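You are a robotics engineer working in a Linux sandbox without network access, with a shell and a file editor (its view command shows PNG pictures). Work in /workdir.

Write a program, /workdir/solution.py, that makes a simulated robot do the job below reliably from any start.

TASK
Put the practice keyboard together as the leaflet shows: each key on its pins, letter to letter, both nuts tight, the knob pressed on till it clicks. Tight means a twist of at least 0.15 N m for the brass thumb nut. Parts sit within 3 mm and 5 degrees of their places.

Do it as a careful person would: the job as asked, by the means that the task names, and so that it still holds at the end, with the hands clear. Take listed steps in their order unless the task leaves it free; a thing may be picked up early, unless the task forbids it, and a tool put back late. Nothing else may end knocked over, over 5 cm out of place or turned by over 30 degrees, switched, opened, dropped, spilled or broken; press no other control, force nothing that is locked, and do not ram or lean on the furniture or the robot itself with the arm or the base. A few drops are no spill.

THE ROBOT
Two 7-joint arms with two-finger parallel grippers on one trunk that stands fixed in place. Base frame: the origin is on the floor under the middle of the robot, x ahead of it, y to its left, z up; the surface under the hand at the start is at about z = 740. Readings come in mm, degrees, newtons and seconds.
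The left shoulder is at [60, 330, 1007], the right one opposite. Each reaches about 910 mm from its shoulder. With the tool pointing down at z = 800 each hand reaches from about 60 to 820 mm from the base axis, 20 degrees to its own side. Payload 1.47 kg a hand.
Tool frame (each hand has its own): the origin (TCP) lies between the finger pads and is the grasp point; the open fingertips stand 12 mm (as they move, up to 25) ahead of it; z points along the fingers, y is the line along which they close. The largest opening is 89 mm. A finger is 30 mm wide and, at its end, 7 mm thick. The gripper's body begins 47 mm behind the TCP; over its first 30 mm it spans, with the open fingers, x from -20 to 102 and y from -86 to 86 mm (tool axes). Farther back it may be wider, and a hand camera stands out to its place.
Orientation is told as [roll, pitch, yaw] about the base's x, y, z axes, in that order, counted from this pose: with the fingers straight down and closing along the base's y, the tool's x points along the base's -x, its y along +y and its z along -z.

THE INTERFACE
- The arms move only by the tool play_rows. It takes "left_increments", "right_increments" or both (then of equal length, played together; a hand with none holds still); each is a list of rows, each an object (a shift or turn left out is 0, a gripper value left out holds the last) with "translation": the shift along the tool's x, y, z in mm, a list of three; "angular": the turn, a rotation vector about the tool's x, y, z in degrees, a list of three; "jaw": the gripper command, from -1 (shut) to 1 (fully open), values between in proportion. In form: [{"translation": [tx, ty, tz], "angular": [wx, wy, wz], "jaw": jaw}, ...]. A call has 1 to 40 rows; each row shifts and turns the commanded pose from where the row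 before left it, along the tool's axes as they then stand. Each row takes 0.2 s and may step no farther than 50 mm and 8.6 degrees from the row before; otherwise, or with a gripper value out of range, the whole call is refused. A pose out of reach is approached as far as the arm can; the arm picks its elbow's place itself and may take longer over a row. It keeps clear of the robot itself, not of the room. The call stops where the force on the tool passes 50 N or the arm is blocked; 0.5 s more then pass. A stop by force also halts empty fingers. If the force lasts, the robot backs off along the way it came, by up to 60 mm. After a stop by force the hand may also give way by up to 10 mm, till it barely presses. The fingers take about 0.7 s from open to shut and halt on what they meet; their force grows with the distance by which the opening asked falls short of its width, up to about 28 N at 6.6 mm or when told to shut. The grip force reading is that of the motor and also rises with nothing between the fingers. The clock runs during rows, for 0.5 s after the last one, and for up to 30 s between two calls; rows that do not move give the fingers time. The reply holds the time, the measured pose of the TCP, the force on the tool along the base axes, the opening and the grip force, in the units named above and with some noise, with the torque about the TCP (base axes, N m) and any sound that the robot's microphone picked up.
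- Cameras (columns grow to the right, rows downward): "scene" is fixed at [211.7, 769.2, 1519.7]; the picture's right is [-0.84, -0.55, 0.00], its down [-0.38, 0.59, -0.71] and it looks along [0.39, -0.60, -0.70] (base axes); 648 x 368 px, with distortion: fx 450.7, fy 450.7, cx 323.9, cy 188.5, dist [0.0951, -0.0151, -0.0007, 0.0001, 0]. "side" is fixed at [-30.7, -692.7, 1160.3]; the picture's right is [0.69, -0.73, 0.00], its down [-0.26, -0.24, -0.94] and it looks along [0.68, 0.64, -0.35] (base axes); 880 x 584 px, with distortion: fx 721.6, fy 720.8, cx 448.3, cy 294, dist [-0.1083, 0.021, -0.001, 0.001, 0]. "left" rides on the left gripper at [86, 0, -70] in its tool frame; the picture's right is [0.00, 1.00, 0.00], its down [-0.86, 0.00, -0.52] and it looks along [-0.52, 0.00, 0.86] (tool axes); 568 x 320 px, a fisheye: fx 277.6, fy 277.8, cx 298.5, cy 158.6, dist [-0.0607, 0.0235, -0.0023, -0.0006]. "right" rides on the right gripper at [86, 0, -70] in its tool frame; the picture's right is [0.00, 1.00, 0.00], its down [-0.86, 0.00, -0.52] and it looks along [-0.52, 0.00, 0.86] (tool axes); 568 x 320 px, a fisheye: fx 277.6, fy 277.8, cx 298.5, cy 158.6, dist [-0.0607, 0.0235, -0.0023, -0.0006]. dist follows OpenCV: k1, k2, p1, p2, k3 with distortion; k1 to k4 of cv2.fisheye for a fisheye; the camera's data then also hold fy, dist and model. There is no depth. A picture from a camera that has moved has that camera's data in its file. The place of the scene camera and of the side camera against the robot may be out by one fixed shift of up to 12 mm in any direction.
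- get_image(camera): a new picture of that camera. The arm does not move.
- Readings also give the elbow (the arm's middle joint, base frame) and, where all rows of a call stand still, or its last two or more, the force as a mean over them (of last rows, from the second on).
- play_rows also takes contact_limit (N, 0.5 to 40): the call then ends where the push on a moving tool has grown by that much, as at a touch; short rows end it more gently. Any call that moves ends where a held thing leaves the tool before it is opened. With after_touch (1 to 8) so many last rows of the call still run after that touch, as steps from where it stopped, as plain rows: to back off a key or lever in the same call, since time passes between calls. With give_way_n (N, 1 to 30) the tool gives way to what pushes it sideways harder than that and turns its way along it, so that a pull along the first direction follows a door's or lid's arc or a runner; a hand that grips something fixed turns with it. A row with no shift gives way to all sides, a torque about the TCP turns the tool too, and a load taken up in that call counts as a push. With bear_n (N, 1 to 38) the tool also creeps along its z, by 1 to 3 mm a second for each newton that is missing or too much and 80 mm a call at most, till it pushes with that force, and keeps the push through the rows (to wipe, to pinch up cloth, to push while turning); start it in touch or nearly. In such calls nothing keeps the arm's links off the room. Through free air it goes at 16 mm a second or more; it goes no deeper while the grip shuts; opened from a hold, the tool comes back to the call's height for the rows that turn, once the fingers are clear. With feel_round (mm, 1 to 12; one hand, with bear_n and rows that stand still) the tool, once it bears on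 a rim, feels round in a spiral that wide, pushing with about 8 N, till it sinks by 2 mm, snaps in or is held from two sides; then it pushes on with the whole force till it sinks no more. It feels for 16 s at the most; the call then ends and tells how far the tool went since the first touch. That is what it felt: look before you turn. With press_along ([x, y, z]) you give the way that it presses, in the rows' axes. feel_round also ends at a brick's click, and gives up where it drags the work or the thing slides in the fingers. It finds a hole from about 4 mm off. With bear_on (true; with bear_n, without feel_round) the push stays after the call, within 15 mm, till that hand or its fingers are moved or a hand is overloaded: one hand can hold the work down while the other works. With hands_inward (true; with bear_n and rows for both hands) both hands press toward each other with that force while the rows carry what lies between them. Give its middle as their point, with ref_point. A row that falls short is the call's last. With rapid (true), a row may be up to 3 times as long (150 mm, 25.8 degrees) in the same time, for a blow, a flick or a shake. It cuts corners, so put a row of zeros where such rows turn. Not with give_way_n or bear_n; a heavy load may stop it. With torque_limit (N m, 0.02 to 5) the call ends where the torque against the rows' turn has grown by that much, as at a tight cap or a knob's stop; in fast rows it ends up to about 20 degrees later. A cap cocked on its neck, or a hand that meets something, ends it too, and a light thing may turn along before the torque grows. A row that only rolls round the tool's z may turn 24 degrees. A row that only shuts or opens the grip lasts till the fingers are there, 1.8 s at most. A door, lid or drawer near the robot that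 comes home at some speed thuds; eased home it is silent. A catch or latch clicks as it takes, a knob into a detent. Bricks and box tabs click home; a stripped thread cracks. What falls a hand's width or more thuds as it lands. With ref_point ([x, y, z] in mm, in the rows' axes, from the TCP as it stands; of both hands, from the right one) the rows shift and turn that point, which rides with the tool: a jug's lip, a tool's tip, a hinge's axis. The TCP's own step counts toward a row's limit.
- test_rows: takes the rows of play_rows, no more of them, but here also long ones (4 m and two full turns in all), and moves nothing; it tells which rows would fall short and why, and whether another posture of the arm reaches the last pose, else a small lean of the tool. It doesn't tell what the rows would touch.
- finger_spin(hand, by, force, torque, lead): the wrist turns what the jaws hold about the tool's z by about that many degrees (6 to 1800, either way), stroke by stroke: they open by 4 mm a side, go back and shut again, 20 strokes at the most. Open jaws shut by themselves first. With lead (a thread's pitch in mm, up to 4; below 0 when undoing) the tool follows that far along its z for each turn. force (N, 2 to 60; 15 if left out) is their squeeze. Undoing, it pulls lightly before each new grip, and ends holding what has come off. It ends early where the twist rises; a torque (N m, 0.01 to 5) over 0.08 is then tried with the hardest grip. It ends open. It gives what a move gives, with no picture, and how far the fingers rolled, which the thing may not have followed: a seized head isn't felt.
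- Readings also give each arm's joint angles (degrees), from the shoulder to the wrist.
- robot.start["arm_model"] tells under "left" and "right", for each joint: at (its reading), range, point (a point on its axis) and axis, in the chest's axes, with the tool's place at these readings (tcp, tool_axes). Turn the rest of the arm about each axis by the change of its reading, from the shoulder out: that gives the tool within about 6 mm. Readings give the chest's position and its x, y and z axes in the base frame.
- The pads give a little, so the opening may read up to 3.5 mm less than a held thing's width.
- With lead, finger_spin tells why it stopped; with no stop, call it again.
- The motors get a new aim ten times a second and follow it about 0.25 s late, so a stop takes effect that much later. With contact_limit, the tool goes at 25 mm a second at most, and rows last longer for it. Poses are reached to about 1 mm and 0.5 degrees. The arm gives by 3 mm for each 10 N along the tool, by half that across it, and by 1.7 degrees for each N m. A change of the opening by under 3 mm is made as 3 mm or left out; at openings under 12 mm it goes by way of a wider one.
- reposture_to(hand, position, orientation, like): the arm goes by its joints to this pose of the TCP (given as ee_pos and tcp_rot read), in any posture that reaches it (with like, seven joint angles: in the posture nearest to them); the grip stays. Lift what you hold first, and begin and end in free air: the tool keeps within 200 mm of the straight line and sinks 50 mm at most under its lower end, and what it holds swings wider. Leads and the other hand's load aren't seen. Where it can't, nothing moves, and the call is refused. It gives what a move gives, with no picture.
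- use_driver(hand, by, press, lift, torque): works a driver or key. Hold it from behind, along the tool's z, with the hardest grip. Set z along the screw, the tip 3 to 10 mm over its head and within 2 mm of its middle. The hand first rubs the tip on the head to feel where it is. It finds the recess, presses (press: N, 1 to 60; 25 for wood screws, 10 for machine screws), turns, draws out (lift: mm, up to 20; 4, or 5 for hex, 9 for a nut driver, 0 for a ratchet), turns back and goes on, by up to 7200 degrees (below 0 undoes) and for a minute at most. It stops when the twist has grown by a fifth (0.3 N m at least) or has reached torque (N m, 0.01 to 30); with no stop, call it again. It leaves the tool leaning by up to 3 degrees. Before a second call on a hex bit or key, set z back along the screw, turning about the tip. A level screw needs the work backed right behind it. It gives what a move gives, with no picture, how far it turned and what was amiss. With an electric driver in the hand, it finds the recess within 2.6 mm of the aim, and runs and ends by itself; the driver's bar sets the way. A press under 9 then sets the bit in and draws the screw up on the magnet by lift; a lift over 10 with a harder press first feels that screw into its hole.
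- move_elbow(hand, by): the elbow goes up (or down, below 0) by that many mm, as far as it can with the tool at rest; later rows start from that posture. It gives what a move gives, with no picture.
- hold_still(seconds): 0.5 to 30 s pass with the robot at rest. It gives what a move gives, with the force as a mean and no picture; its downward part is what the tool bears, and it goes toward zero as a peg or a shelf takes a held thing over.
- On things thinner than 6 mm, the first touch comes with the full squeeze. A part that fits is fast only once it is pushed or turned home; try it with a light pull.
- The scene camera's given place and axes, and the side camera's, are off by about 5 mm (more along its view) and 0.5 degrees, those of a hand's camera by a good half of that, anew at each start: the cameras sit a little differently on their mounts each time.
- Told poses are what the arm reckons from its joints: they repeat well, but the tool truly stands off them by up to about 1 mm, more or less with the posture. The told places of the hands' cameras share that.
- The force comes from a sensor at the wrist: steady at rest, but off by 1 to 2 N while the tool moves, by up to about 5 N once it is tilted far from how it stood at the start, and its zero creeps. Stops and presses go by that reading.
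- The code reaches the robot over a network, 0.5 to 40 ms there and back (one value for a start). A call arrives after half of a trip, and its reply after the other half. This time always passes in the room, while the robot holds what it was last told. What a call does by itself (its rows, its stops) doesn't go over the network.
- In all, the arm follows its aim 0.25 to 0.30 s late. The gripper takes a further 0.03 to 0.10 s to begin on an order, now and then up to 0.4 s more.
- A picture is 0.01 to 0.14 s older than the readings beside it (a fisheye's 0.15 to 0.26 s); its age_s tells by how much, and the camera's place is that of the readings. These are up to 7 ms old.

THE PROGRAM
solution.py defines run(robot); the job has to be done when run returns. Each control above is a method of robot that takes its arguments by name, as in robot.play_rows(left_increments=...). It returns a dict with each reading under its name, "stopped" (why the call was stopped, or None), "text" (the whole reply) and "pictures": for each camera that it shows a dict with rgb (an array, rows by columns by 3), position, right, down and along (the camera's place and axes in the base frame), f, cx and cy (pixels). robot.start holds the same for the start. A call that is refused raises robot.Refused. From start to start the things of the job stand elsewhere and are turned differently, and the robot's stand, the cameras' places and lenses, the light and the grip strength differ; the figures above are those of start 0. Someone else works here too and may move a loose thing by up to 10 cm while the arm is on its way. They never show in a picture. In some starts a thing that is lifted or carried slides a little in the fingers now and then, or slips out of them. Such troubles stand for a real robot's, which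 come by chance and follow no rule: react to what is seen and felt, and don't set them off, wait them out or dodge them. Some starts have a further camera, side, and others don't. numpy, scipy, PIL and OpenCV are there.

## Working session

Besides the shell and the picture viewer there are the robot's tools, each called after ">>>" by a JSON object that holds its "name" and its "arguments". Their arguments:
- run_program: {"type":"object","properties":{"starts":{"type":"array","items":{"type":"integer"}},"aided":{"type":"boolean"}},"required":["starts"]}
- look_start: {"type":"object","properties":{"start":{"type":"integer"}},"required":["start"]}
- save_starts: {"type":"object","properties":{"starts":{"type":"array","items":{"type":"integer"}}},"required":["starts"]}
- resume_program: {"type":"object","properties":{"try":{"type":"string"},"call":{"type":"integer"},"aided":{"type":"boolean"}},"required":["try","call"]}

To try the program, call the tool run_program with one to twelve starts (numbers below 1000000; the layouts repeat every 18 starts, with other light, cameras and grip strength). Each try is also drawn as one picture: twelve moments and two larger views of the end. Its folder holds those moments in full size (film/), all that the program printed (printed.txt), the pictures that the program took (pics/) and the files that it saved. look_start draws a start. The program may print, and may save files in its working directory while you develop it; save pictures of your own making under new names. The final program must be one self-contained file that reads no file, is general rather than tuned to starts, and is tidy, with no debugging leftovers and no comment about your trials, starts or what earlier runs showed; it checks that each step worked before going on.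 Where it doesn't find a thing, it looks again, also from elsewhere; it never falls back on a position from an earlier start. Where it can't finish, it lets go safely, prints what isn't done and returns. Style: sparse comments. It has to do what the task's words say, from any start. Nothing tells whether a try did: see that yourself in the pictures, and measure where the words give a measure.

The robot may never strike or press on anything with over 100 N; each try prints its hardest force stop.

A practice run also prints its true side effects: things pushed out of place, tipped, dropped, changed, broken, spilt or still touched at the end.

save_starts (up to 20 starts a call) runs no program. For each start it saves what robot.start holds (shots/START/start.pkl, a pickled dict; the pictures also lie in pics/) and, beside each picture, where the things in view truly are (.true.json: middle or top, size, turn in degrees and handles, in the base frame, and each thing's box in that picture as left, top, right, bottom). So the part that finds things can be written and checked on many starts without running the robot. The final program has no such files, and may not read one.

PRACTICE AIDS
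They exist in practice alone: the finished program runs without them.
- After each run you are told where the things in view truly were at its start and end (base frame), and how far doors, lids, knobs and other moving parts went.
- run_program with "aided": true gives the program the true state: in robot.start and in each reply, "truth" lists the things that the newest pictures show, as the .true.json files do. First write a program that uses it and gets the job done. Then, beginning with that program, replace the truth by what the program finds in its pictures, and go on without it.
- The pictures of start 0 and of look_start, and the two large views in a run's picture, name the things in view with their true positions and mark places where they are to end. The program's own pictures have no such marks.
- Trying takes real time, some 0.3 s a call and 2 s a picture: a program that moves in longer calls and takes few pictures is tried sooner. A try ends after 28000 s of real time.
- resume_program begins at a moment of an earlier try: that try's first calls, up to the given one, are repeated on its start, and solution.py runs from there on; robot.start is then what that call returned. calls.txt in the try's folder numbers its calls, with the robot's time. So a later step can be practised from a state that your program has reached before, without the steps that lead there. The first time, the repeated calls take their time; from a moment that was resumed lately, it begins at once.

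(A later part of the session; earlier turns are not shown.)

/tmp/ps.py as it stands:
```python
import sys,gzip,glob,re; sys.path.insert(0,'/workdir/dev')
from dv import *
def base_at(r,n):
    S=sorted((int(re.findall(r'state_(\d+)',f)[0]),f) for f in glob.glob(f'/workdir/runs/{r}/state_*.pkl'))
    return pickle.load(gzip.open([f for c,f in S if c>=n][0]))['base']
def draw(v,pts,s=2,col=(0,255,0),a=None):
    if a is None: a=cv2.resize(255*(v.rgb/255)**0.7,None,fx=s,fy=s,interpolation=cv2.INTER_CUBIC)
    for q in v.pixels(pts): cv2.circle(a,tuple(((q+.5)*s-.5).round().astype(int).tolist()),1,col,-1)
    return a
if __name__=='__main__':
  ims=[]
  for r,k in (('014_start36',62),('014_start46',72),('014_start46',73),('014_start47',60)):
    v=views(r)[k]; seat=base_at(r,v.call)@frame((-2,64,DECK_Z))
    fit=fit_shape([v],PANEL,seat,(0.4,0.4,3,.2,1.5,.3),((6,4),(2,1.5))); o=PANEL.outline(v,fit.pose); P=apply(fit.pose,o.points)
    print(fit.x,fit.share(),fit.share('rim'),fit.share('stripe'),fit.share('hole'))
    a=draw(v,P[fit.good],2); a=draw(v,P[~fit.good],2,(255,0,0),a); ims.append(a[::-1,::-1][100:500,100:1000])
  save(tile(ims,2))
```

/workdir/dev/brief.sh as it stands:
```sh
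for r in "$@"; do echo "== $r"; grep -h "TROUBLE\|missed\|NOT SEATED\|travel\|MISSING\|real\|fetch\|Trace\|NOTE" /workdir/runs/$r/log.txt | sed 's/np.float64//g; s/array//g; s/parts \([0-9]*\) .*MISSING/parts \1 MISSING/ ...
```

```bash
cd /workdir; sh dev/brief.sh 019_start1 019_start2 019_start3 019_start4 | cut -c1-200
```

```text
== 019_start1
[62 95] TROUBLE provoked [ 641.2 -342.7  886.5]
[87 153] TROUBLE provoked [ 423.4 -288.9  885.7]
[100 169] fetch black key left 38 [ 0.   25.   27.63] (-89.99999999999999, ([ 0., -0.])) [410. 120. 740.] 120
[132 252] fetch black key left 21 [ 0.   25.   27.63] (-89.99999999999999, ([ 0., -0.])) [506. 288. 740.] -60
[169 304] fetch black key right 214 [ 3.15 52.5  33.97] (86.74340682804757, ([-35.61,  10.68])) [ 386. -120.  740.] -120
[170 307] travel right 493 4 [776.48 -46.59 821.11]
[177 323] travel right 209 3 [ 429.91 -148.85  789.2 ]
[202 358] fetch black key right 58 [ 0.    5.   27.47] (89.99999999999999, ([ 0., -0.])) [ 602. -168.  740.] 30
[317 577] fetch D right 32 [ 0.   20.   27.67] (89.99999999999999, ([ 0., -0.])) [ 434. -144.  740.] -120
[341 614] TROUBLE provoked [ 395.9 -122.   880.3]
[410 750] TROUBLE provoked [469.1 537.2 880.9]
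[424 771] travel left 119 3 [471.96 652.67 833.57]
[433 794] travel left 129 3 [530.41 100.51 830.71]
[485 889] TROUBLE provoked [508.2 394.1 880.8]
[545 1000] TROUBLE the right arm was stopped: stopped in row 10 (right hand): the held thing left the tool; the commanded pose is now the measured one [454.3  25.6 846.9]
[619 1138] fetch high C left 18 [ 0.   -4.   27.63] (-89.99999999999999, ([ 0., -0.])) [698. 336. 740.] -60
[690 1238] TROUBLE provoked [ 507.7 -124.9  876.4]
[717 1276] TROUBLE provoked [ 508.  -127.   876.3]
[743 1311] TROUBLE provoked [ 422.8 -203.5  875.5]
[793 1403] TROUBLE no nut was found [ 541.  -168.5  806.2]
[813 1442] TROUBLE the right arm fell short [ 518.6 -168.5  783.7]
[818 1451] TROUBLE a place was out of the right arm's reach [ 518.2 -168.9  804.1]
[823 1460] TROUBLE a place was out of the right arm's reach [ 517.6 -169.5  824.5]
[827 1467] TROUBLE a place was out of the right arm's reach [ 518.3 -169.9  845.2]
[852 1505] TROUBLE a place was out of the right arm's reach [ 508.7 -238.3  793.2]
[860 1521] real 2645.9301590919495 cpu 185.579577205
downs: 4.3 13.1 0.4 0.1 0.0 0.4 2.7 0.1 0.2 -0.3 -0.0 -0.4 -0.5 10.6 2.2 0.3 
86 150.7 play_rows {'right_increments': 1}     66.4 0.1   heard: thud
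545 1000.2 play_rows {'right_increments': 17}     0.0 21.6   stopped in row 10 (right hand): the held thing left the tool; the commanded pose is now the measured one
689 1237.3 play_rows {'left_increments': 1}     66.8 0.1   heard: thud
742 1309.0 play_rows {'right_increments': 1}     66.8 0.0   heard: thud
== 019_start2
[65 114] TROUBLE provoked [ 588.3 -103.6  886. ]
[90 166] TROUBLE provoked [ 433.2 -246.6  885. ]
[111 229] travel right 102 4 [563.51  66.03 832.45]
[166 322] fetch black key right 25 [ 0.   25.   27.47] (89.99999999999999, ([ 0., -0.])) [ 482. -144.  740.] 60
[263 504] fetch low C left 62 [ -0.   -69.    30.79] (89.99999999999999, ([16., -0.])) [530. 360. 740.] 120
[309 585] TROUBLE provoked [ 650.3 -223.2  879.8]
[322 603] fetch D right 48 [ 0.   20.   27.67] (89.99999999999999, ([ 0., -0.])) [ 506. -120.  740.] -120
[354 658] fetch E left 16 [ 4.7  -4.   27.67] (-89.99999999999999, ([ 0., -0.])) [530. 504. 740.] -30
[385 705] fetch F right 41 [ -0.   -51.    30.79] (89.99999999999999, ([16., -0.])) [650. -72. 740.] -90
[418 751] fetch G left 28 [-1.68 -4.   27.65] (-89.99999999999999, ([ 0., -0.])) [458. -72. 740.] -120
[470 832] TROUBLE provoked [359.7 110.3 881.1]
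[540 952] TROUBLE provoked [405.5 189.1 881.1]
[609 1058] TROUBLE provoked [ 664.6 -138.1  876.3]
[623 1072] fetch nut left 31 [-3.53  3.53 30.76] (135.0, ([-11.31, -11.31])) [626. -96. 740.] 0
[648 1117] TROUBLE provoked [625.4 -99.1 876.8]
[661 1130] fetch nut right 22 [-2.66 -2.66 30.17] (45.00000000000001, ([ 8.49, -8.49])) [626. -72. 740.] 30
[687 1184] TROUBLE provoked [626.4 -72.7 876.4]
[715 1231] TROUBLE the nut is not where it was [668.7 -83.5 808.2]
[823 1685] TROUBLE provoked [665.4 531.5 878.4]
[837 1699] TROUBLE the knob cannot be taken where it lies [610.2 487.  937.6]
[848 1713] parts 3 MISSING knob
[883 1762] TROUBLE the knob is not where it was [665.3 528.9 831.2]
[894 1775] TROUBLE the knob cannot be taken where it lies [608.9 484.3 937.9]
[905 1790] parts 3 MISSING knob
[950 1859] TROUBLE provoked [667.3 528.4 878.5]
[964 1880] TROUBLE the knob cannot be taken where it lies [611.4 483.6 938. ]
[979 1907] TROUBLE the knob is not where it was [519.5 525.  832.1]
[995 1941] TROUBLE the knob is not where it was [520.9 526.  830.9]
[1011 1974] TROUBLE the knob is not where it was [520.  526.  830.9]
[1015 1988] real 3964.107875585556 cpu 161.590702082
downs: 0.1 0.3 -0.4 0.1 0.6 2.0 -0.3 1.2 -0.0 7.9 2.4 -0.0 1.4 1.9 0.7 8.0 6.4 
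64 112.2 play_rows {'right_increments': 1}     66.6 0.1   heard: thud
308 584.0 play_rows {'right_increments': 1}     66.9 0.0   heard: thud | hardest press of base, trunk or arm so far: 51 N | stops so far: 1
608 1056.9 play_rows {'right_increments': 1}     66.6 0.0   heard: thud | hardest press of base, trunk or arm so far: 129 N | stops so far: 2
647 1114.9 play_rows {'left_increments': 1}     66.9 0.1   heard: thud | hardest press of base, trunk or arm so far: 129 N | stops so far: 2
686 1182.0 play_rows {'right_increments': 1}     66.6 0.1   heard: thud | hardest press of base, trunk or arm so far: 129 N | stops so far: 2
949 1856.1 play_rows {'left_increments': 1}     66.6 0.0   heard: thud | hardest press of base, trunk or arm so far: 129 N | stops so far: 2
== 019_start3
[63 97] TROUBLE provoked [ 733.1 -312.6  885.6]
[89 137] TROUBLE provoked [ 469.1 -316.3  886.1]
[145 236] fetch black key right 33 [-0.   62.74 28.62] (89.99999999999999, ([ 4., -0.])) [ 578. -120.  740.] -90
[178 282] fetch black key left 31 [ 0.   42.   27.63] (-89.99999999999999, ([ 0., -0.])) [386. 120. 740.] -150
[211 343] fetch black key right 113 [ 5.5 74.7 31.7] (-89.99999999999999, ([-36.,  -0.])) [386. -48. 740.] 0
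[212 347] travel right 163 3 [ 548.27 -384.67  819.76]
[266 447] fetch low C left 38 [-4.7  44.   27.67] (-89.99999999999999, ([ 0., -0.])) [602. 336. 740.] -60
[311 520] TROUBLE provoked [ 520.4 -164.   879.9]
[366 635] fetch E left 12 [ 4.7  -4.   27.67] (-89.99999999999999, ([ 0., -0.])) [506. 384. 740.] -60
[389 676] TROUBLE provoked [467.8 362.2 880.4]
[447 781] fetch F right 35 [-5.04 -9.   30.81] (-89.99999999999999, ([16.,  0.])) [ 626. -144.  740.] -90
[485 843] missed 0.0 0.0
[487 845] TROUBLE the fingers missed the G [412.6 232.4 786.8]
[539 923] fetch B left 57 [ 5.04 66.53 29.5 ] (89.99999999999999, ([-8.,  0.])) [ 554. -120.  740.] 90
[563 966] TROUBLE provoked [ 598.2 -119.4  880. ]
[620 1077] fetch high C left 37 [  0.   -64.    27.63] (-89.99999999999999, ([ 0., -0.])) [698. 336. 740.] -60
[639 1110] TROUBLE the high C slipped [658.7 314.4 785.2]
[706 1200] TROUBLE provoked [705.7 -84.1 876.2]
[731 1231] TROUBLE provoked [ 621.2 -208.4  875.1]
[744 1245] fetch nut left 23 [-3.53  3.53 30.76] (135.0, ([-11.31, -11.31])) [ 650. -120.  740.] -30
[770 1297] TROUBLE provoked [ 650.2 -120.4  876.3]
[869 1731] TROUBLE provoked [486.2 487.2 877.7]
[886 1757] TROUBLE the knob is not where it was [425.4 469.  807.6]
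[900 1778] TROUBLE the knob lies another way [464.2 508.7 831.7]
[936 1844] TROUBLE provoked [459.1 382.7 878.5]
[953 1869] TROUBLE the knob is not where it was [423.  317.3 808.2]
[969 1895] TROUBLE the knob lies another way [477.  332.5 831.4]
[974 1906] TROUBLE the knob is not where it was [423.8 318.7 808.2]
[988 1934] TROUBLE the knob is not where it was [421.6 318.2 808.1]
[1002 1963] TROUBLE the knob is not where it was [423.7 316.1 808. ]
[1005 1974] real 3903.1144680976868 cpu 179.163088721
downs: 3.0 0.2 0.3 0.7 1.0 2.0 0.7 -0.5 0.1 0.2 0.1 3.1 2.2 -0.1 5.6 5.7 
62 96.1 play_rows {'right_increments': 1}     66.4 0.1   heard: thud | stops so far: 1
88 136.3 play_rows {'right_increments': 1}     66.4 0.0   heard: thud | hardest press of base, trunk or arm so far: 53 N | stops so far: 2
705 1199.7 play_rows {'right_increments': 1}     66.0 0.0   heard: thud | hardest press of base, trunk or arm so far: 53 N | stops so far: 3
730 1228.6 play_rows {'right_increments': 1}     66.8 0.0   heard: thud | hardest press of base, trunk or arm so far: 53 N | stops so far: 3
769 1295.0 play_rows {'right_increments': 1}     66.0 0.1   heard: thud | hardest press of base, trunk or arm so far: 53 N | stops so far: 3
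== 019_start4
[64 96] TROUBLE provoked [ 625.3 -130.8  885.1]
[90 152] TROUBLE provoked [ 440.9 -333.2  885.7]
[139 250] TROUBLE the right arm fell short [588.6 109.7 825.9]
[195 335] fetch black key right 30 [ 0.   25.   27.47] (89.99999999999999, ([ 0., -0.])) [386. -96. 740.] -90
[311 538] travel right 273 3 [ 733.07 -344.8   833.26]
[319 554] travel right 285 3 [530.22 125.86 831.52]
[338 589] TROUBLE the E is not where it was [615.1 482.3 834. ]
[349 606] fetch E left 22 [ 4.7  -4.   27.67] (89.99999999999999, ([ 0., -0.])) [578. 552. 740.] 30
[395 682] TROUBLE provoked [ 584.3 -304.6  881.5]
[462 820] TROUBLE provoked [325.1 282.7 880.9]
[509 894] TROUBLE provoked [ 485.8 -181.   880.3]
[522 913] fetch A right 18 [ 1.68 20.   27.65] (89.99999999999999, ([ 0., -0.])) [ 482. -120.  740.] 90
[553 961] fetch B left 102 [  1.12 -12.79  31.78] (-114.00000000000001, ([ 29.23, -13.02])) [ 626. -120.  740.] -90
[554 965] travel left 143 2 [814.25 325.21 822.59]
[561 978] travel left 107 3 [ 613.68 -125.04  791.19]
[586 1016] fetch high C left 22 [  0.   -46.    27.63] (-89.99999999999999, ([ 0., -0.])) [626. 336. 740.] -60
[651 1110] TROUBLE provoked [ 660.8 -192.2  875.4]
[676 1141] TROUBLE provoked [ 668.3 -178.2  876.3]
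[702 1174] TROUBLE provoked [ 668.  -169.3  875.3]
[716 1189] fetch nut right 31 [ 0.    4.99 30.76] (-90.00000000000001, ([-16.,   0.])) [ 626. -336.  740.] 30
[752 1371] fetch nut right 14 [ 0.   0.  27.6] (0.0, ([ 0., -0.])) [ 626. -168.  740.] 120
[817 1612] TROUBLE provoked [637.  584.2 877.5]
[824 1621] TROUBLE a place was out of the left arm's reach [641.4 580.3 887.3]
[836 1633] fetch knob left 235 [-6.19  0.   31.22] (0.0, ([  0., -20.])) [626. 480. 740.] -30
[841 1649] TROUBLE the knob lies another way [610.2 584.3 826.9]
[843 1652] fetch knob left 356 [ 7.36  0.   31.54] (0.0, ([ 0., 24.])) [602. 552. 740.] 150
[861 1686] TROUBLE the knob is not where it was [551.6 581.6 807.8]
[875 1708] TROUBLE the knob lies another way [597.1 547.  831. ]
[904 1755] TROUBLE provoked [580.1 551.4 878.4]
[926 1801] TROUBLE the left arm fell short [690.5 526.4 932.1]
[931 1807] TROUBLE a place was out of the left arm's reach [690.1 526.3 933.1]
[935 1812] TROUBLE a place was out of the left arm's reach [690.1 527.2 934.8]
[936 1816] real 3642.3484399318695 cpu 164.991374371
downs: 0.4 0.3 -0.0 0.1 0.4 0.6 -0.1 -0.4 -0.4 0.3 0.3 0.7 1.2 0.0 6.6 7.7 
650 1107.0 play_rows {'right_increments': 1}     66.5 0.0   heard: thud
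675 1139.2 play_rows {'right_increments': 1}     66.9 0.1   heard: thud
701 1170.6 play_rows {'right_increments': 1}     67.3 0.0   heard: thud
816 1610.8 play_rows {'left_increments': 1}     66.9 0.0   heard: thud
903 1753.4 play_rows {'left_increments': 1}     67.3 0.2   heard: thud
```

```bash
cd /workdir/runs; for r in 01[5-9]_start*; do x=$(grep -o "hardest press of base, trunk or arm so far: [0-9]* N" $r/mycalls.txt | uniq | awk '{printf "%s ", $10}'); y=$(grep -o "stops so far: [0-9]*" $r/mycalls.txt | tail -1); [ -n "$x$y" ] && echo "$r: $x | $y"; done; grep -n "hardest press" 019_start2/mycalls.txt | awk -F'hardest press' '{print $2}' | uniq -c; grep -m1 -B2 "so far: 51 N" 019_start2/mycalls.txt | cut -c1-600;  grep -m1 -B3 "so far: 129 N" 019_start2/mycalls.txt | cut -c1-700
```

```text
015_start53:  | stops so far: 3
019_start10:  | stops so far: 1
019_start2: 51 129  | stops so far: 2
019_start3: 53  | stops so far: 3
019_start7:  | stops so far: 1
      1  of base, trunk or arm so far: 51 N | stops so far: 1 | stopped in row 9 (right hand): the arm was blocked (forearm on something outside); the commanded pose is now the measured one
     21  of base, trunk or arm so far: 51 N | stops so far: 1
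      1  of base, trunk or arm so far: 51 N | stops so far: 1 | stopped in row 10 (right hand): the force on the tool changed by as much as was asked; the commanded pose now lies on the row's line, as far along as the tool got
     27  of base, trunk or arm so far: 51 N | stops so far: 1
      1  of base, trunk or arm so far: 51 N | stops so far: 1 | stopped in row 9 (left hand): the force on the tool changed by as much as was asked; the commanded pose now lies on the row's line, as far along as the tool got
     28  of base, trunk or arm so far: 51 N | stops so far: 1
      1  of base, trunk or arm so far: 51 N | stops so far: 1 | stopped in row 10 (right hand): the force on the tool changed by as much as was asked; the commanded pose now lies on the row's line, as far along as the tool got
     28  of base, trunk or arm so far: 51 N | stops so far: 1
      1  of base, trunk or arm so far: 51 N | stops so far: 1 | stopped in row 10 (left hand): the force on the tool changed by as much as was asked; the commanded pose now lies on the row's line, as far along as the tool got
     14  of base, trunk or arm so far: 51 N | stops so far: 1
      1  of base, trunk or arm so far: 51 N | stops so far: 1 | stopped in row 12 (left hand): the force on the tool changed by as much as was asked; the commanded pose now lies on the row's line, as far along as the tool got
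      4  of base, trunk or arm so far: 51 N | stops so far: 1
      1  of base, trunk or arm so far: 51 N | stops so far: 1 | stopped in row 6 (left hand): the force on the tool changed by as much as was asked; the commanded pose now lies on the row's line, as far along as the tool got
     61  of base, trunk or arm so far: 51 N | stops so far: 1
      1  of base, trunk or arm so far: 51 N | stops so far: 1 | stopped in row 14 (left hand): the force on the tool changed by as much as was asked; the commanded pose now lies on the row's line, as far along as the tool got
     37  of base, trunk or arm so far: 51 N | stops so far: 1
      1  of base, trunk or arm so far: 51 N | stops so far: 1 | stopped in row 13 (left hand): the force on the tool changed by as much as was asked; the commanded pose now lies on the row's line, as far along as the tool got
     31  of base, trunk or arm so far: 51 N | stops so far: 1
      1  of base, trunk or arm so far: 129 N | stops so far: 2 | stopped in row 10 (right hand): the arm was blocked (forearm on something outside); the commanded pose is now the measured one
     23  of base, trunk or arm so far: 129 N | stops so far: 2
      1  of base, trunk or arm so far: 129 N | stops so far: 2 | stopped in row 10 (left hand): the force on the tool changed by as much as was asked; the commanded pose now lies on the row's line, as far along as the tool got
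     33  of base, trunk or arm so far: 129 N | stops so far: 2
      1  of base, trunk or arm so far: 129 N | stops so far: 2 | stopped in row 10 (right hand): the force on the tool changed by as much as was asked; the commanded pose now lies on the row's line, as far along as the tool got
     31  of base, trunk or arm so far: 129 N | stops so far: 2
      1  of base, trunk or arm so far: 129 N | stops so far: 2 | stopped in row 10 (right hand): the force on the tool changed by as much as was asked; the commanded pose now lies on the row's line, as far along as the tool got
     20  of base, trunk or arm so far: 129 N | stops so far: 2
      1  of base, trunk or arm so far: 129 N | stops so far: 2 | stopped in row 10 (right hand): the force on the tool changed by as much as was asked; the commanded pose now lies on the row's line, as far along as the tool got
     10  of base, trunk or arm so far: 129 N | stops so far: 2
      1  of base, trunk or arm so far: 129 N | stops so far: 2 | stopped in row 10 (right hand): the force on the tool changed by as much as was asked; the commanded pose now lies on the row's line, as far along as the tool got
     14  of base, trunk or arm so far: 129 N | stops so far: 2
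      1  of base, trunk or arm so far: 129 N | stops so far: 2 | stopped in row 8 (right hand): the force on the tool changed by as much as was asked; the commanded pose now lies on the row's line, as far along as the tool got
      2  of base, trunk or arm so far: 129 N | stops so far: 2
      1  of base, trunk or arm so far: 129 N | stops so far: 2 | stopped in row 4 (right hand): the force on the tool changed by as much as was asked; the commanded pose now lies on the row's line, as far along as the tool got
      1  of base, trunk or arm so far: 129 N | stops so far: 2 | fingers rolled: 1080.0 | strokes: 7
      1  of base, trunk or arm so far: 129 N | stops so far: 2 | fingers rolled: 995.0 | strokes: 8 | stopped: the twist at the wrist rose to the torque asked for
     11  of base, trunk or arm so far: 129 N | stops so far: 2
      1  of base, trunk or arm so far: 129 N | stops so far: 2 | stopped in row 10 (right hand): the force on the tool changed by as much as was asked; the commanded pose now lies on the row's line, as far along as the tool got
     15  of base, trunk or arm so far: 129 N | stops so far: 2
      1  of base, trunk or arm so far: 129 N | stops so far: 2 | stopped in row 8 (left hand): the force on the tool changed by as much as was asked; the commanded pose now lies on the row's line, as far along as the tool got
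      2  of base, trunk or arm so far: 129 N | stops so far: 2
      1  of base, trunk or arm so far: 129 N | stops so far: 2 | stopped in row 4 (left hand): the force on the tool changed by as much as was asked; the commanded pose now lies on the row's line, as far along as the tool got
      1  of base, trunk or arm so far: 129 N | stops so far: 2 | fingers rolled: 1130.0 | strokes: 7
      1  of base, trunk or arm so far: 129 N | stops so far: 2 | fingers rolled: 917.0 | strokes: 8 | stopped: the twist at the wrist rose to the torque asked for
    158  of base, trunk or arm so far: 129 N | stops so far: 2
303 576.3 play_rows {'right_increments': 2} [651.1, -223.8, 785.7] [0.0, 0.0, -174.4] [-0.3, -0.3, -0.3] [0.05, -0.06, 0.0] 22.7 27.1 [12.6, 37.6, -2.9, 95.1, 2.4, 47.4, 3.1] [274.9, -284.7, 1207.1] 
304 577.4 play_rows {'right_increments': 2} [651.3, -223.5, 881.4] [0.0, 0.0, -174.4] [0.0, -0.6, 0.5] [0.1, -0.03, 0.01] 22.7 27.6 [12.7, 29.7, -3.1, 90.9, 1.7, 59.4, 3.5] [247.0, -290.9, 1235.9] 
305 579.7 play_rows {'right_increments': 10} [659.9, -219.1, 903.5] [-54.2, 2.9, -173.8] [-0.7, -0.6, -0.4] [0.14, -0.09, -0.06] 22.7 27.6 [-17.4, 39.4, 14.3, 85.0, 46.2, 74.6, -33.4] [279.0, -385.1, 1200.9] the right forearm leant on something, up to 51 N | hardest press of base, trunk or arm so far: 51 N | stops so far: 1 | stopped in row 9 (right hand): the arm was blocked (forearm on something outside); the commanded pose is now the measured one
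602 1048.0 play_rows {'right_increments': 1} [664.0, -138.9, 767.9] [-0.3, 0.1, -15.0] [0.1, -0.3, 0.8] [0.06, 0.0, 0.02] 23.7 27.5 [16.6, 45.5, 1.3, 84.3, -1.5, 50.5, -146.5] [295.0, -259.1, 1175.0] hardest press of base, trunk or arm so far: 51 N | stops so far: 1
603 1049.0 play_rows {'right_increments': 2} [663.6, -139.1, 780.8] [-0.3, 0.1, -15.0] [-0.4, -0.2, -0.1] [0.03, -0.07, 0.01] 23.7 27.6 [16.5, 44.1, 1.5, 84.4, -1.6, 51.6, -146.5] [290.9, -260.0, 1180.9] hardest press of base, trunk or arm so far: 51 N | stops so far: 1
604 1050.1 play_rows {'right_increments': 2} [663.7, -139.5, 875.0] [-0.3, 0.1, -15.0] [-0.3, -0.6, 0.5] [0.09, -0.08, 0.02] 23.7 27.9 [15.7, 36.9, 2.6, 80.3, -1.9, 63.1, -146.3] [269.0, -269.0, 1210.0] hardest press of base, trunk or arm so far: 51 N | stops so far: 1
605 1052.5 play_rows {'right_increments': 10} [668.6, -135.1, 899.6] [65.9, -2.8, -14.4] [0.9, -0.4, 4.0] [-0.23, 0.14, 0.14] 23.7 28.1 [-55.6, 71.6, 75.5, 109.1, -2.9, 24.2, -176.2] [261.0, -533.8, 1087.2] the right forearm leant on something, up to 145 N | hardest press of base, trunk or arm so far: 129 N | stops so far: 2 | stopped in row 10 (right hand): the arm was blocked (forearm on something outside); the commanded pose is now the measured one
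```

```bash
cd /workdir; for r in 6 7 10 11; do echo == $r; grep -h "TROUBLE\|missed\|handed\|guesses\|drag" runs/019_start$r/log.txt | sed 's/np.float64//g; s/array//g; s/  */ /g' | cut -c1-170; done; grep -h -m1 "stops so far" runs/019_start{10,7}/mycalls.txt | cut -c1-500; grep -h "blocked" runs/019_start*/mycalls.txt | cut -c1-400
```

```text
== 6
[63 103] TROUBLE provoked [ 515.9 -148. 885.9]
[76 119] guesses black key/-90[ 537. -163.]0.80
[88 154] TROUBLE provoked [ 447.9 -147.8 885.8]
[101 175] guesses black key/90[ 479. -159.]0.59
[202 381] handed left 16.0 11.9 [-0.9 -0.1 -0.9 0.03 -0.09 -0.14] [ 0.3 -1.48 -0.37 -0.1 -0.21 -0.07]
[243 454] handed right 16.0 11.9 [-0.2 -1.3 1.4 0.09 0.05 0.12] [ 0.5 0.35 0.9 -0.1 -0.14 -0.14]
[333 588] TROUBLE provoked [593.2 541.7 880.9]
[346 604] guesses E/90[584. 638.]0.63 E/90[584. 638.]0.59 E/90[610. 648.]0.28
[349 634] TROUBLE the E lies another way [524. 615.7 827.5]
[365 667] TROUBLE the E lies another way [561.7 539. 827.3]
[380 705] handed left 16.0 24.5 [-0.6 0.9 -1.4 0.23 0.25 -0.57] [-0.4 -0.21 0.47 -0.3 0.14 0.85]
[391 726] TROUBLE the E lies another way [453.8 119.2 832.2]
[406 760] handed right 13.3 22.8 [ 0.1 0.2 0.2 -0.07 -0.05 0.05] [ 0.4 0.7 1.2 0. -0.2 -0.4]
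[513 951] TROUBLE provoked [363. 52.2 880.5]
[561 1017] TROUBLE provoked [748.1 401.1 881.1]
[576 1032] guesses B/180[856. 313.]0.66
[579 1057] TROUBLE the B is not where it was [823.8 337.9 821. ]
[590 1079] guesses B/180[856. 313.]0.65
[594 1103] TROUBLE the B lies another way [824. 317.8 819.9]
[599 1117] TROUBLE the B lies another way [822.6 331.1 819.6]
[604 1130] TROUBLE the B lies another way [823.6 317.2 819.5]
[609 1144] TROUBLE the B is not where it was [822.6 337. 820.6]
[620 1164] guesses B/180[856. 313.]0.63
[624 1191] TROUBLE the B lies another way [823.6 316.7 821.1]
[629 1207] TROUBLE the B is not where it was [823.4 333.4 819.2]
[640 1229] guesses B/180[856. 313.]0.61
[644 1265] TROUBLE the B lies another way [823.9 318.1 820. ]
== 7
[63 92] TROUBLE provoked [ 681.7 -153. 886.2]
[76 105] guesses black key/90[ 675. -164.]0.63 black key/180[ 478. -368.]0.42
[88 144] TROUBLE provoked [367.7 68.9 884.6]
[101 161] guesses black key/90[379. 116.]0.69 black key/90[ 483. -387.]0.62 black key/90[ 464. -410.]0.00
[119 212] drag black key right 353 [ 505.04 -362.08 780. ] [-13.78 33.26 0. ]
[123 225] dragged [-12.74 32.68 0.2 ] [ 0.3 -1.3 4.5 -0.02 -0.04 -0.01]
[133 235] guesses black key/90[ 185. -388.]0.25 black key/90[ 622. -110.]0.26 black key/90[ 537. -109.]0.23 black key/180[ 665. -105.]0.31
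[234 426] handed right 16.1 12.0 [ 0.4 2.4 0.3 -0.26 -0.1 0.02] [ 0.3 2.19 -1.08 0.2 0.21 0.35]
[288 528] handed right 16.1 12.0 [-0.8 -1.1 2. -0.32 0.02 -0.09] [-2.1 -0.28 0.12 -0. -0.28 0.42]
[362 643] TROUBLE provoked [ 734. -334.6 880. ]
[375 656] guesses D/180[ 750. -395.]0.75 D/-90[ 888. -192.]0.31 D/180[ 819. -126.]0.26
[389 705] TROUBLE the D lies another way [ 662.5 -328.7 828.5]
[394 713] TROUBLE the D is not where it was [ 598.7 -364.7 833.2]
[406 737] guesses D/180[ 651. -337.]0.76 D/90[ 887. -192.]0.34 D/180[ 821. -127.]0.27
[409 767] TROUBLE the D lies another way [ 663.7 -330.2 828.2]
[414 774] TROUBLE the D is not where it was [ 598.6 -365.2 833.2]
[426 798] guesses D/180[ 651. -336.]0.75 D/180[ 822. -126.]0.28 D/90[ 889. -193.]0.34 D/180[821. -85.]0.27
[439 857] handed right 13.3 22.4 [-0.2 1.5 -0.8 -0.13 -0.04 0.12] [-0.6 1.4 1.3 0. -0. -0. ]
[529 1000] TROUBLE provoked [592.1 380.6 880.9]
[543 1019] guesses G/90[580. 314.]0.66 G/-90[572. 309.]0.47 G/180[421. 762.]0.32
[568 1097] handed right 16.4 22.9 [ 0.5 2.9 -0.2 -0.15 0. 0.05] [-1. 0. -1.29 0.2 -0. -0. ]
[671 1267] TROUBLE provoked [635.1 266.9 879.9]
[685 1283] guesses knob/90[716. 374.]0.24
[750 1374] TROUBLE the nut is not where it was [719.5 375.7 829.1]
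[761 1387] guesses
[805 1449] TROUBLE provoked [ 510.6 -177.2 874.7]
[831 1481] TROUBLE provoked [ 508.6 -177.4 875.1]
[857 1511] TROUBLE provoked [ 533.3 -440.4 876.2]
[907 1712] drag nut right 1119 [ 539.32 -121.69 780.53] [ -0. -36. 0.]
[907 1712] TROUBLE the nut cannot be taken where it lies [625.7 -98.2 882.8]
[919 1727] guesses nut/90[ 533. -123.]0.49 nut/90[678. -96.]-0.05 nut/90[714. 352.]0.00
[919 1727] drag nut right 1112 [ 532.46 -122.84 787.67] [ -0. -36. 0.]
[919 1727] TROUBLE the nut cannot be taken where it lies [483. -77.2 938.1]
[930 1743] guesses nut/180[ 535. -124.]0.41 nut/90[678. -97.]0.05 nut/90[714. 352.]0.00
[930 1743] drag nut right 1112 [ 534.6 -124.07 780.55] [ -0. -36. 0.]
[930 1743] TROUBLE the nut cannot be taken where it lies [477.8 -79. 937.8]
[941 1760] drag nut right 1112 [ 535.3 -124.12 780.49] [ -0. -36. 0.]
[941 1760] TROUBLE the nut cannot be taken where it lies [478.7 -80. 937.9]
[952 1776] drag nut right 1111 [ 534.5 -124.32 780.53] [ -0. -36. 0.]
[952 1776] TROUBLE the nut cannot be taken where it lies [479.6 -79.3 937.2]
== 10
[64 96] TROUBLE provoked [ 598.6 -359.4 886.6]
[77 114] guesses black key/-90[ 612. -349.]0.75 black key/90[603. -57.]0.33 black key/180[529. -66.]0.29 black key/-90[562. -56.]0.29 black key/180[593. -75.]0.33
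[89 161] TROUBLE provoked [420.5 -32.5 885.9]
[103 183] guesses black key/90[432. -32.]0.82
[201 374] TROUBLE the right arm was stopped: stopped in row 16 (right hand): the held thing left the tool; the commanded pose is now the measured one [ 458.3 -184. 893.5]
[213 392] guesses black key/90[ 414. -198.]0.74
[239 470] handed left 16.0 12.0 [-1. 0.8 0. -0.18 -0.1 -0.22] [ 0.7 -0.35 -0.37 -0.2 0.07 -0.07]
[281 547] handed right 16.0 12.0 [ 0.1 -1.4 -2.4 -0.27 -0.02 0.15] [ 0.2 1.06 0.05 -0.2 0.07 -0.07]
[344 651] TROUBLE the D is not where it was [ 500.2 -207.4 832.8]
[389 739] TROUBLE provoked [487.2 401.1 880.5]
[403 761] guesses E/180[535. 382.]0.70 E/-90[889. 330.]0.35
[417 817] handed left 13.2 22.4 [-0.2 -1.1 0.1 -0.08 -0.07 -0.05] [ 0. -0.7 0.2 -0.1 0. -0.3]
[517 973] TROUBLE provoked [411.7 170.3 881.4]
[574 1057] TROUBLE provoked [610.5 459.5 880. ]
[588 1071] guesses B/90[675. 449.]0.62 B/90[895. 326.]0.34
[591 1089] TROUBLE the B lies another way [669.9 447.6 827.8]
[596 1098] TROUBLE the B lies another way [672.7 448.5 827.5]
[612 1130] TROUBLE the B lies another way [710.8 424.9 828.6]
[617 1138] TROUBLE the B lies another way [662.7 453. 827.7]
[632 1173] handed left 16.0 24.4 [-0.5 0. 0. 0.01 0.31 -0.54] [0.9 0.85 0.26 0. 0.14 0.85]
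[643 1196] TROUBLE the B lies another way [408.9 14.3 832.9]
[658 1230] handed right 12.4 22.4 [ 0.9 -1.8 -3.4 -0.73 0.02 -0.08] [1.5 0.3 0.5 0.1 0.2 0.3]
[751 1375] TROUBLE provoked [ 627.8 -117.1 875.3]
[765 1394] guesses nut/90[752. -38.]0.78 nut/90[ 890. -155.]0.81 nut/90[ 890. -155.]0.81 nut/90[ 890. -155.]0.81
[791 1440] TROUBLE provoked [ 698.3 -142.9 875.6]
[831 1508] TROUBLE provoked [ 626.3 -119.8 875.4]
[841 1519] TROUBLE a place was out of the right arm's reach [ 645.1 -119.9 937.3]
[850 1528] TROUBLE a place was out of the right arm's reach [ 644.9 -119.6 937.1]
[859 1538] TROUBLE a place was out of the right arm's reach [ 646.4 -120.2 937.8]
[868 1548] TROUBLE a place was out of the right arm's reach [ 644.5 -120.1 938. ]
[877 1558] TROUBLE a place was out of the right arm's reach [ 644.9 -119.8 937.1]
[886 1568] TROUBLE a place was out of the right arm's reach [ 644.8 -120.2 937.4]
== 11
[64 99] TROUBLE provoked [ 460.1 -229.1 886. ]
[80 129] TROUBLE the black key lies another way [ 453.6 -221. 838.4]
[95 151] TROUBLE provoked [ 739.7 -179.6 885.6]
[108 168] guesses black key/-90[ 735. -194.]0.74 black key/180[863. -48.]0.26 black key/180[546. -70.]0.34
[195 343] handed left 16.0 12.2 [ 0.8 1.4 0.3 -0.04 0.31 -0.22] [ 0.5 1.13 0.55 -0.4 0.14 0.71]
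[238 418] TROUBLE a place was out of the left arm's reach [368.1 195.1 951.4]
[264 481] TROUBLE a place was out of the left arm's reach [345.5 152.4 890.3]
[278 519] TROUBLE the left arm fell short [405.4 118.1 828.8]
[293 566] TROUBLE the left arm fell short [405.2 118.5 828.5]
[308 610] TROUBLE the left arm fell short [404.9 118.1 828.9]
[323 652] TROUBLE the left arm fell short [405. 118.3 828.7]
60 91.4 play_rows {'right_increments': 9} [599.8, -356.8, 887.6] [39.2, -0.4, -28.6] [-0.9, -0.5, 0.4] [0.0, -0.08, -0.05] 12.0 28.1 [-77.6, 34.5, 69.1, 122.2, 10.6, 34.0, -175.4] [146.8, -496.8, 1238.0] the right forearm leant on something, up to 17 N | stops so far: 1 | stopped in row 7 (right hand): the arm was blocked (forearm on something outside); the commanded pose is now the measured one
358 637.7 play_rows {'right_increments': 9} [733.6, -336.9, 881.7] [69.9, -0.1, -38.1] [0.1, 0.3, -0.3] [0.0, -0.02, 0.02] 22.4 27.8 [-69.4, 78.1, 74.7, 104.2, -2.6, 19.1, -175.8] [208.9, -582.9, 1054.0] the right forearm leant on something, up to 13 N | stops so far: 1 | stopped in row 9 (right hand): the arm was blocked; the commanded pose is now the measured one
60 91.4 play_rows {'right_increments': 9} [599.8, -356.8, 887.6] [39.2, -0.4, -28.6] [-0.9, -0.5, 0.4] [0.0, -0.08, -0.05] 12.0 28.1 [-77.6, 34.5, 69.1, 122.2, 10.6, 34.0, -175.4] [146.8, -496.8, 1238.0] the right forearm leant on something, up to 17 N | stops so far: 1 | stopped in row 7 (right hand): the arm was blocked (forearm on something outside); the commanded pose is now the measured one
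305 579.7 play_rows {'right_increments': 10} [659.9, -219.1, 903.5] [-54.2, 2.9, -173.8] [-0.7, -0.6, -0.4] [0.14, -0.09, -0.06] 22.7 27.6 [-17.4, 39.4, 14.3, 85.0, 46.2, 74.6, -33.4] [279.0, -385.1, 1200.9] the right forearm leant on something, up to 51 N | hardest press of base, trunk or arm so far: 51 N | stops so far: 1 | stopped in row 9 (right hand): the arm was blocked (forearm on something
605 1052.5 play_rows {'right_increments': 10} [668.6, -135.1, 899.6] [65.9, -2.8, -14.4] [0.9, -0.4, 4.0] [-0.23, 0.14, 0.14] 23.7 28.1 [-55.6, 71.6, 75.5, 109.1, -2.9, 24.2, -176.2] [261.0, -533.8, 1087.2] the right forearm leant on something, up to 145 N | hardest press of base, trunk or arm so far: 129 N | stops so far: 2 | stopped in row 10 (right hand): the arm was blocked (forearm on somethi
59 91.6 play_rows {'right_increments': 9} [732.9, -309.7, 887.4] [59.8, 0.1, -47.3] [0.1, 0.3, -0.5] [0.01, -0.04, -0.01] 12.0 27.7 [-60.7, 57.7, 67.4, 110.9, 18.6, 5.5, -175.6] [228.8, -532.1, 1146.2] the right wrist leant on something, up to 46 N | stops so far: 1 | stopped in row 9 (right hand): the arm was blocked (hand on something outside); the commanded pose is now the measured one
85 132.0 play_rows {'right_increments': 9} [474.7, -311.1, 901.1] [54.5, -2.8, -11.4] [0.1, 0.2, -0.3] [-0.02, 0.01, 0.02] 12.0 28.0 [73.0, -75.9, -90.6, 139.6, -29.7, 47.3, -163.8] [27.1, -617.0, 1078.0] the right wrist leant on something, up to 55 N | hardest press of base, trunk or arm so far: 53 N | stops so far: 2 | stopped in row 9 (right hand): the arm was blocked (hand on something outside
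702 1194.7 play_rows {'right_increments': 9} [707.1, -83.0, 875.8] [55.4, -0.3, 0.7] [0.0, -0.5, -0.9] [0.03, -0.02, -0.01] 23.2 28.1 [-32.3, 70.2, 65.6, 78.5, -4.7, 49.4, -175.2] [325.0, -441.0, 1086.0] the right forearm leant on something, up to 24 N | hardest press of base, trunk or arm so far: 53 N | stops so far: 3 | stopped in row 9 (right hand): the arm was blocked (forearm on something out
358 637.7 play_rows {'right_increments': 9} [733.6, -336.9, 881.7] [69.9, -0.1, -38.1] [0.1, 0.3, -0.3] [0.0, -0.02, 0.02] 22.4 27.8 [-69.4, 78.1, 74.7, 104.2, -2.6, 19.1, -175.8] [208.9, -582.9, 1054.0] the right forearm leant on something, up to 13 N | stops so far: 1 | stopped in row 9 (right hand): the arm was blocked; the commanded pose is now the measured one
```

```bash
cd /workdir; ls runs/019_start2 | head -30 | tr '\n' ' '; ls runs/019_start2/film shots | head -60 | tr '\n' ' '; cat /tmp/m.py; cat /tmp/c.py; cat /tmp/tu.py; cat /tmp/rg.py; cat dev/dv.py
```

```text
calls.txt film film.png log.txt mycalls.txt pics printed.txt solution.py state_1007.pkl state_1011.pkl state_103.pkl state_125.pkl state_143.pkl state_166.pkl state_221.pkl state_263.pkl state_295.pkl state_309.pkl state_322.pkl state_354.pkl state_385.pkl state_418.pkl state_456.pkl state_470.pkl state_483.pkl state_505.pkl state_528.pkl state_53.pkl state_540.pkl state_553.pkl runs/019_start2/film: 00_0s.png 01_41s.png 02_114s.png 03_221s.png 04_311s.png 05_428s.png 06_671s.png 07_922s.png 08_1149s.png 09_1382s.png 10_1761s.png 11_1988s.png  shots: 0 1 10 11 12 13 14 15 16 17 2 3 4 5 6 7 8 9 import sys; sys.path.insert(0,'/workdir/dev')
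from dv import *
# usage: m.py RUN:i,j,k RUN:... [-c cols] [-s scale] [-z] (z = zoom on the fingers)
a=sys.argv[1:]; cols=3; s=1.0; z=False; ims=[]
while a:
    x=a.pop(0)
    if x=='-c': cols=int(a.pop(0))
    elif x=='-s': s=float(a.pop(0))
    elif x=='-z': z=True
    else:
        r,i=x.split(':'); V=views(r)
        for k in i.split(','):
            im=up(V[int(k)])
            if z: im=255*(np.clip(im[0:260,190:350],0,255)/255)**0.7
            im=np.ascontiguousarray(cv2.resize(im,None,fx=s,fy=s,interpolation=cv2.INTER_CUBIC))
            cv2.putText(im,f'{r[-2:]}:{k}',(4,im.shape[0]-6),0,.6,(255,255,0),2); ims.append(im)
save(tile(ims,cols))
import re,sys
r,a,b=sys.argv[1],int(sys.argv[2]),int(sys.argv[3])
for l in open(f'/workdir/runs/{r}/mycalls.txt'):
    n=int(l.split()[0])
    if a<=n<=b:
        o=re.findall(r'\{.*?\}',l)[0]; t=re.sub(r'\{.*?\}','',l); g=re.findall(r'\[[^\]]*\]',t)
        if len(g)<4: continue
        o=re.sub(r"'(l|r)\w+_increments': ",r'\1',o).replace("'contact_limit': ",'c')
        print(n,l.split()[1],l.split()[2][:4],o,*[x.replace(', ',' ') for x in g[:3+('-m' in sys.argv)]],t.split(']')[4].split('[')[0].strip(),*([g[4].replace(', ',' ')] if '-j' in sys.argv else []),t.split(']')[-1].replace('the force on the tool changed by as much as was asked','TOUCH').replace('the commanded pose','CP')[:int(sys.argv[4]) if len(sys.argv)>4 and sys.argv[4].isdigit() else 60].strip())
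import sys,time; sys.path.insert(0,'/tmp')
from ps import *
from z import crop
def d(p): return f'{p.shape.name}/{p.shape.angle} {p.centre[:2].round()} y{yaw_of(p.pose):.0f} m{p.merit:.2f}'
def overlay(v,p,half):
    size=280; c=p.centre; px=v.pixels(np.array([c],float))[0]; h=half*v.focal[0]/np.linalg.norm(v.pose[:3,3]-c)
    a=np.ascontiguousarray(crop(v,c,half,size))
    for q in v.pixels(apply(p.pose,p.shape.outline(v,p.pose).points)):
        cv2.circle(a,tuple(np.round((px+h-q)*size/2/h).astype(int).tolist()),1,(0,255,0),-1)
    return a
if __name__=='__main__':
  for s in (WHITE_KEYS[6],WHITE_KEYS[1],BLACK_KEY,PANEL,NUT,KNOB):
    for w in TUMBLED[s]: print(s.name,w.angle,w.low.round(1),w.high.round(1),turn_of(w.roll[:3,:3]),fitting_hold(w)[0][:3,3],round(fitting_hold(w)[1],1),[round(offering_pose(w,k)[2,2],1) for k in(1,-1)])
  ims=[]
  for r,ks,shape in (('017_start63',(52,53,54),WHITE_KEYS[6]),('017_start68',(26,27,28),BLACK_KEY),('016_start41',(24,25,26),NUT),('014_start39',(74,75,76),NUT)):
    V=[views(r)[k] for k in ks]; t=time.time(); ch=Chart(V); base=Part(BASE,base_at(r,V[0].call)); ch.clear_off(base)
    STOCK={s:len(p) for s,p in STEPS}; parts=choose_parts(find_parts(V,ch,STOCK,[]),STOCK,base)
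    print(r,[d(p) for p in parts if p.shape is shape])
    for p in parts:
        if p.merit>.55: ch.clear_off(p)
    G=guess_tumbled(V,ch,shape); print('  ',[d(p) for p in G],round(time.time()-t,1))
    if G:
        p=max(G,key=merit_of); print('  ',[d(polished(V,rated(V,w,lying(w,*p.centre[:2],yaw_of(p.pose))))) for w in TUMBLED[shape]])
        ims+=[overlay(v,p,22 if is_round(shape) else 90) for v in V]
  save(tile(ims,6))
import sys,time; sys.path.insert(0,'/tmp')
from ps import *
T=pickle.load(open('/tmp/takes.pkl','rb'))
def mk(d):
    v=View.__new__(View); v.__dict__.update(d); v.masks={}; v.rgb=v.rgb.astype(np.float32); return v
S={s.name:s for s in TUMBLED}; M={}; t0=time.time()
for r,k,name,pose,d,tr,sp in T:
    s=S[name]
    if sys.argv[1]=='round' and not is_round(s) or sys.argv[1]=='keys' and is_round(s): continue
    v=mk(d); p=refound(v,s,pose)
    if p.merit>.8 and not is_round(s): continue
    q=tumbled_at([v],s,*p.centre[:2],yaw_of(pose))
    M.setdefault(name if s not in WHITE_KEYS else 'white',[]).append((p.merit,q.merit,p.merit-q.merit))
    if p.merit-q.merit<.1: print(r,k,name,sp,round(p.merit,2),q.shape.angle,round(q.merit,2), flush=True)
for n,m in M.items(): print(n,len(m),np.percentile(m,(0,5,50,95,100),axis=0).T.round(2).tolist())
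print(time.time()-t0)
import pickle, glob, json, numpy as np, cv2, sys, os
from PIL import Image
os.system('cd /workdir/dev; cat p[0-9]*.py > sol.py')
import sol
from sol import *
np.set_printoptions(precision=2,suppress=True,linewidth=180)
def views(run,name='views'):
    out=[]
    with open(f'/workdir/runs/{run}/{name}.pkl','rb') as f:
        while True:
            try: d=pickle.load(f)
            except EOFError: break
            v=View.__new__(View); v.__dict__.update(d); v.masks={}; v.rgb=cv2.imdecode(d['rgb'],1).astype(np.float32); out.append(v)
    return out
def save(a,p='/tmp/a.png'): Image.fromarray(np.clip(a,0,255).astype(np.uint8)).save(p)
def tile(ims,cols):
    h=max(i.shape[0] for i in ims);w=max(i.shape[1] for i in ims)
    ims=[np.pad(i,((0,h-i.shape[0]),(0,w-i.shape[1]),(0,0))) for i in ims]
    ims+=[ims[0]*0]*(-len(ims)%cols)
    return np.vstack([np.hstack(ims[i:i+cols]) for i in range(0,len(ims),cols)])
def up(v,s=1.0):
    a=v.rgb if hasattr(v,'rgb') else v
    return cv2.resize(np.ascontiguousarray(a[::-1,::-1]),None,fx=s,fy=s,interpolation=cv2.INTER_CUBIC)
def truth(start):
    T={}
    for f in glob.glob(f'/workdir/shots/{start%18}/pics/*.true.json'):
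        for t in json.load(open(f))['things']: T[(t['name'],tuple(t['centre']))]=t
    return list(T.values())
```

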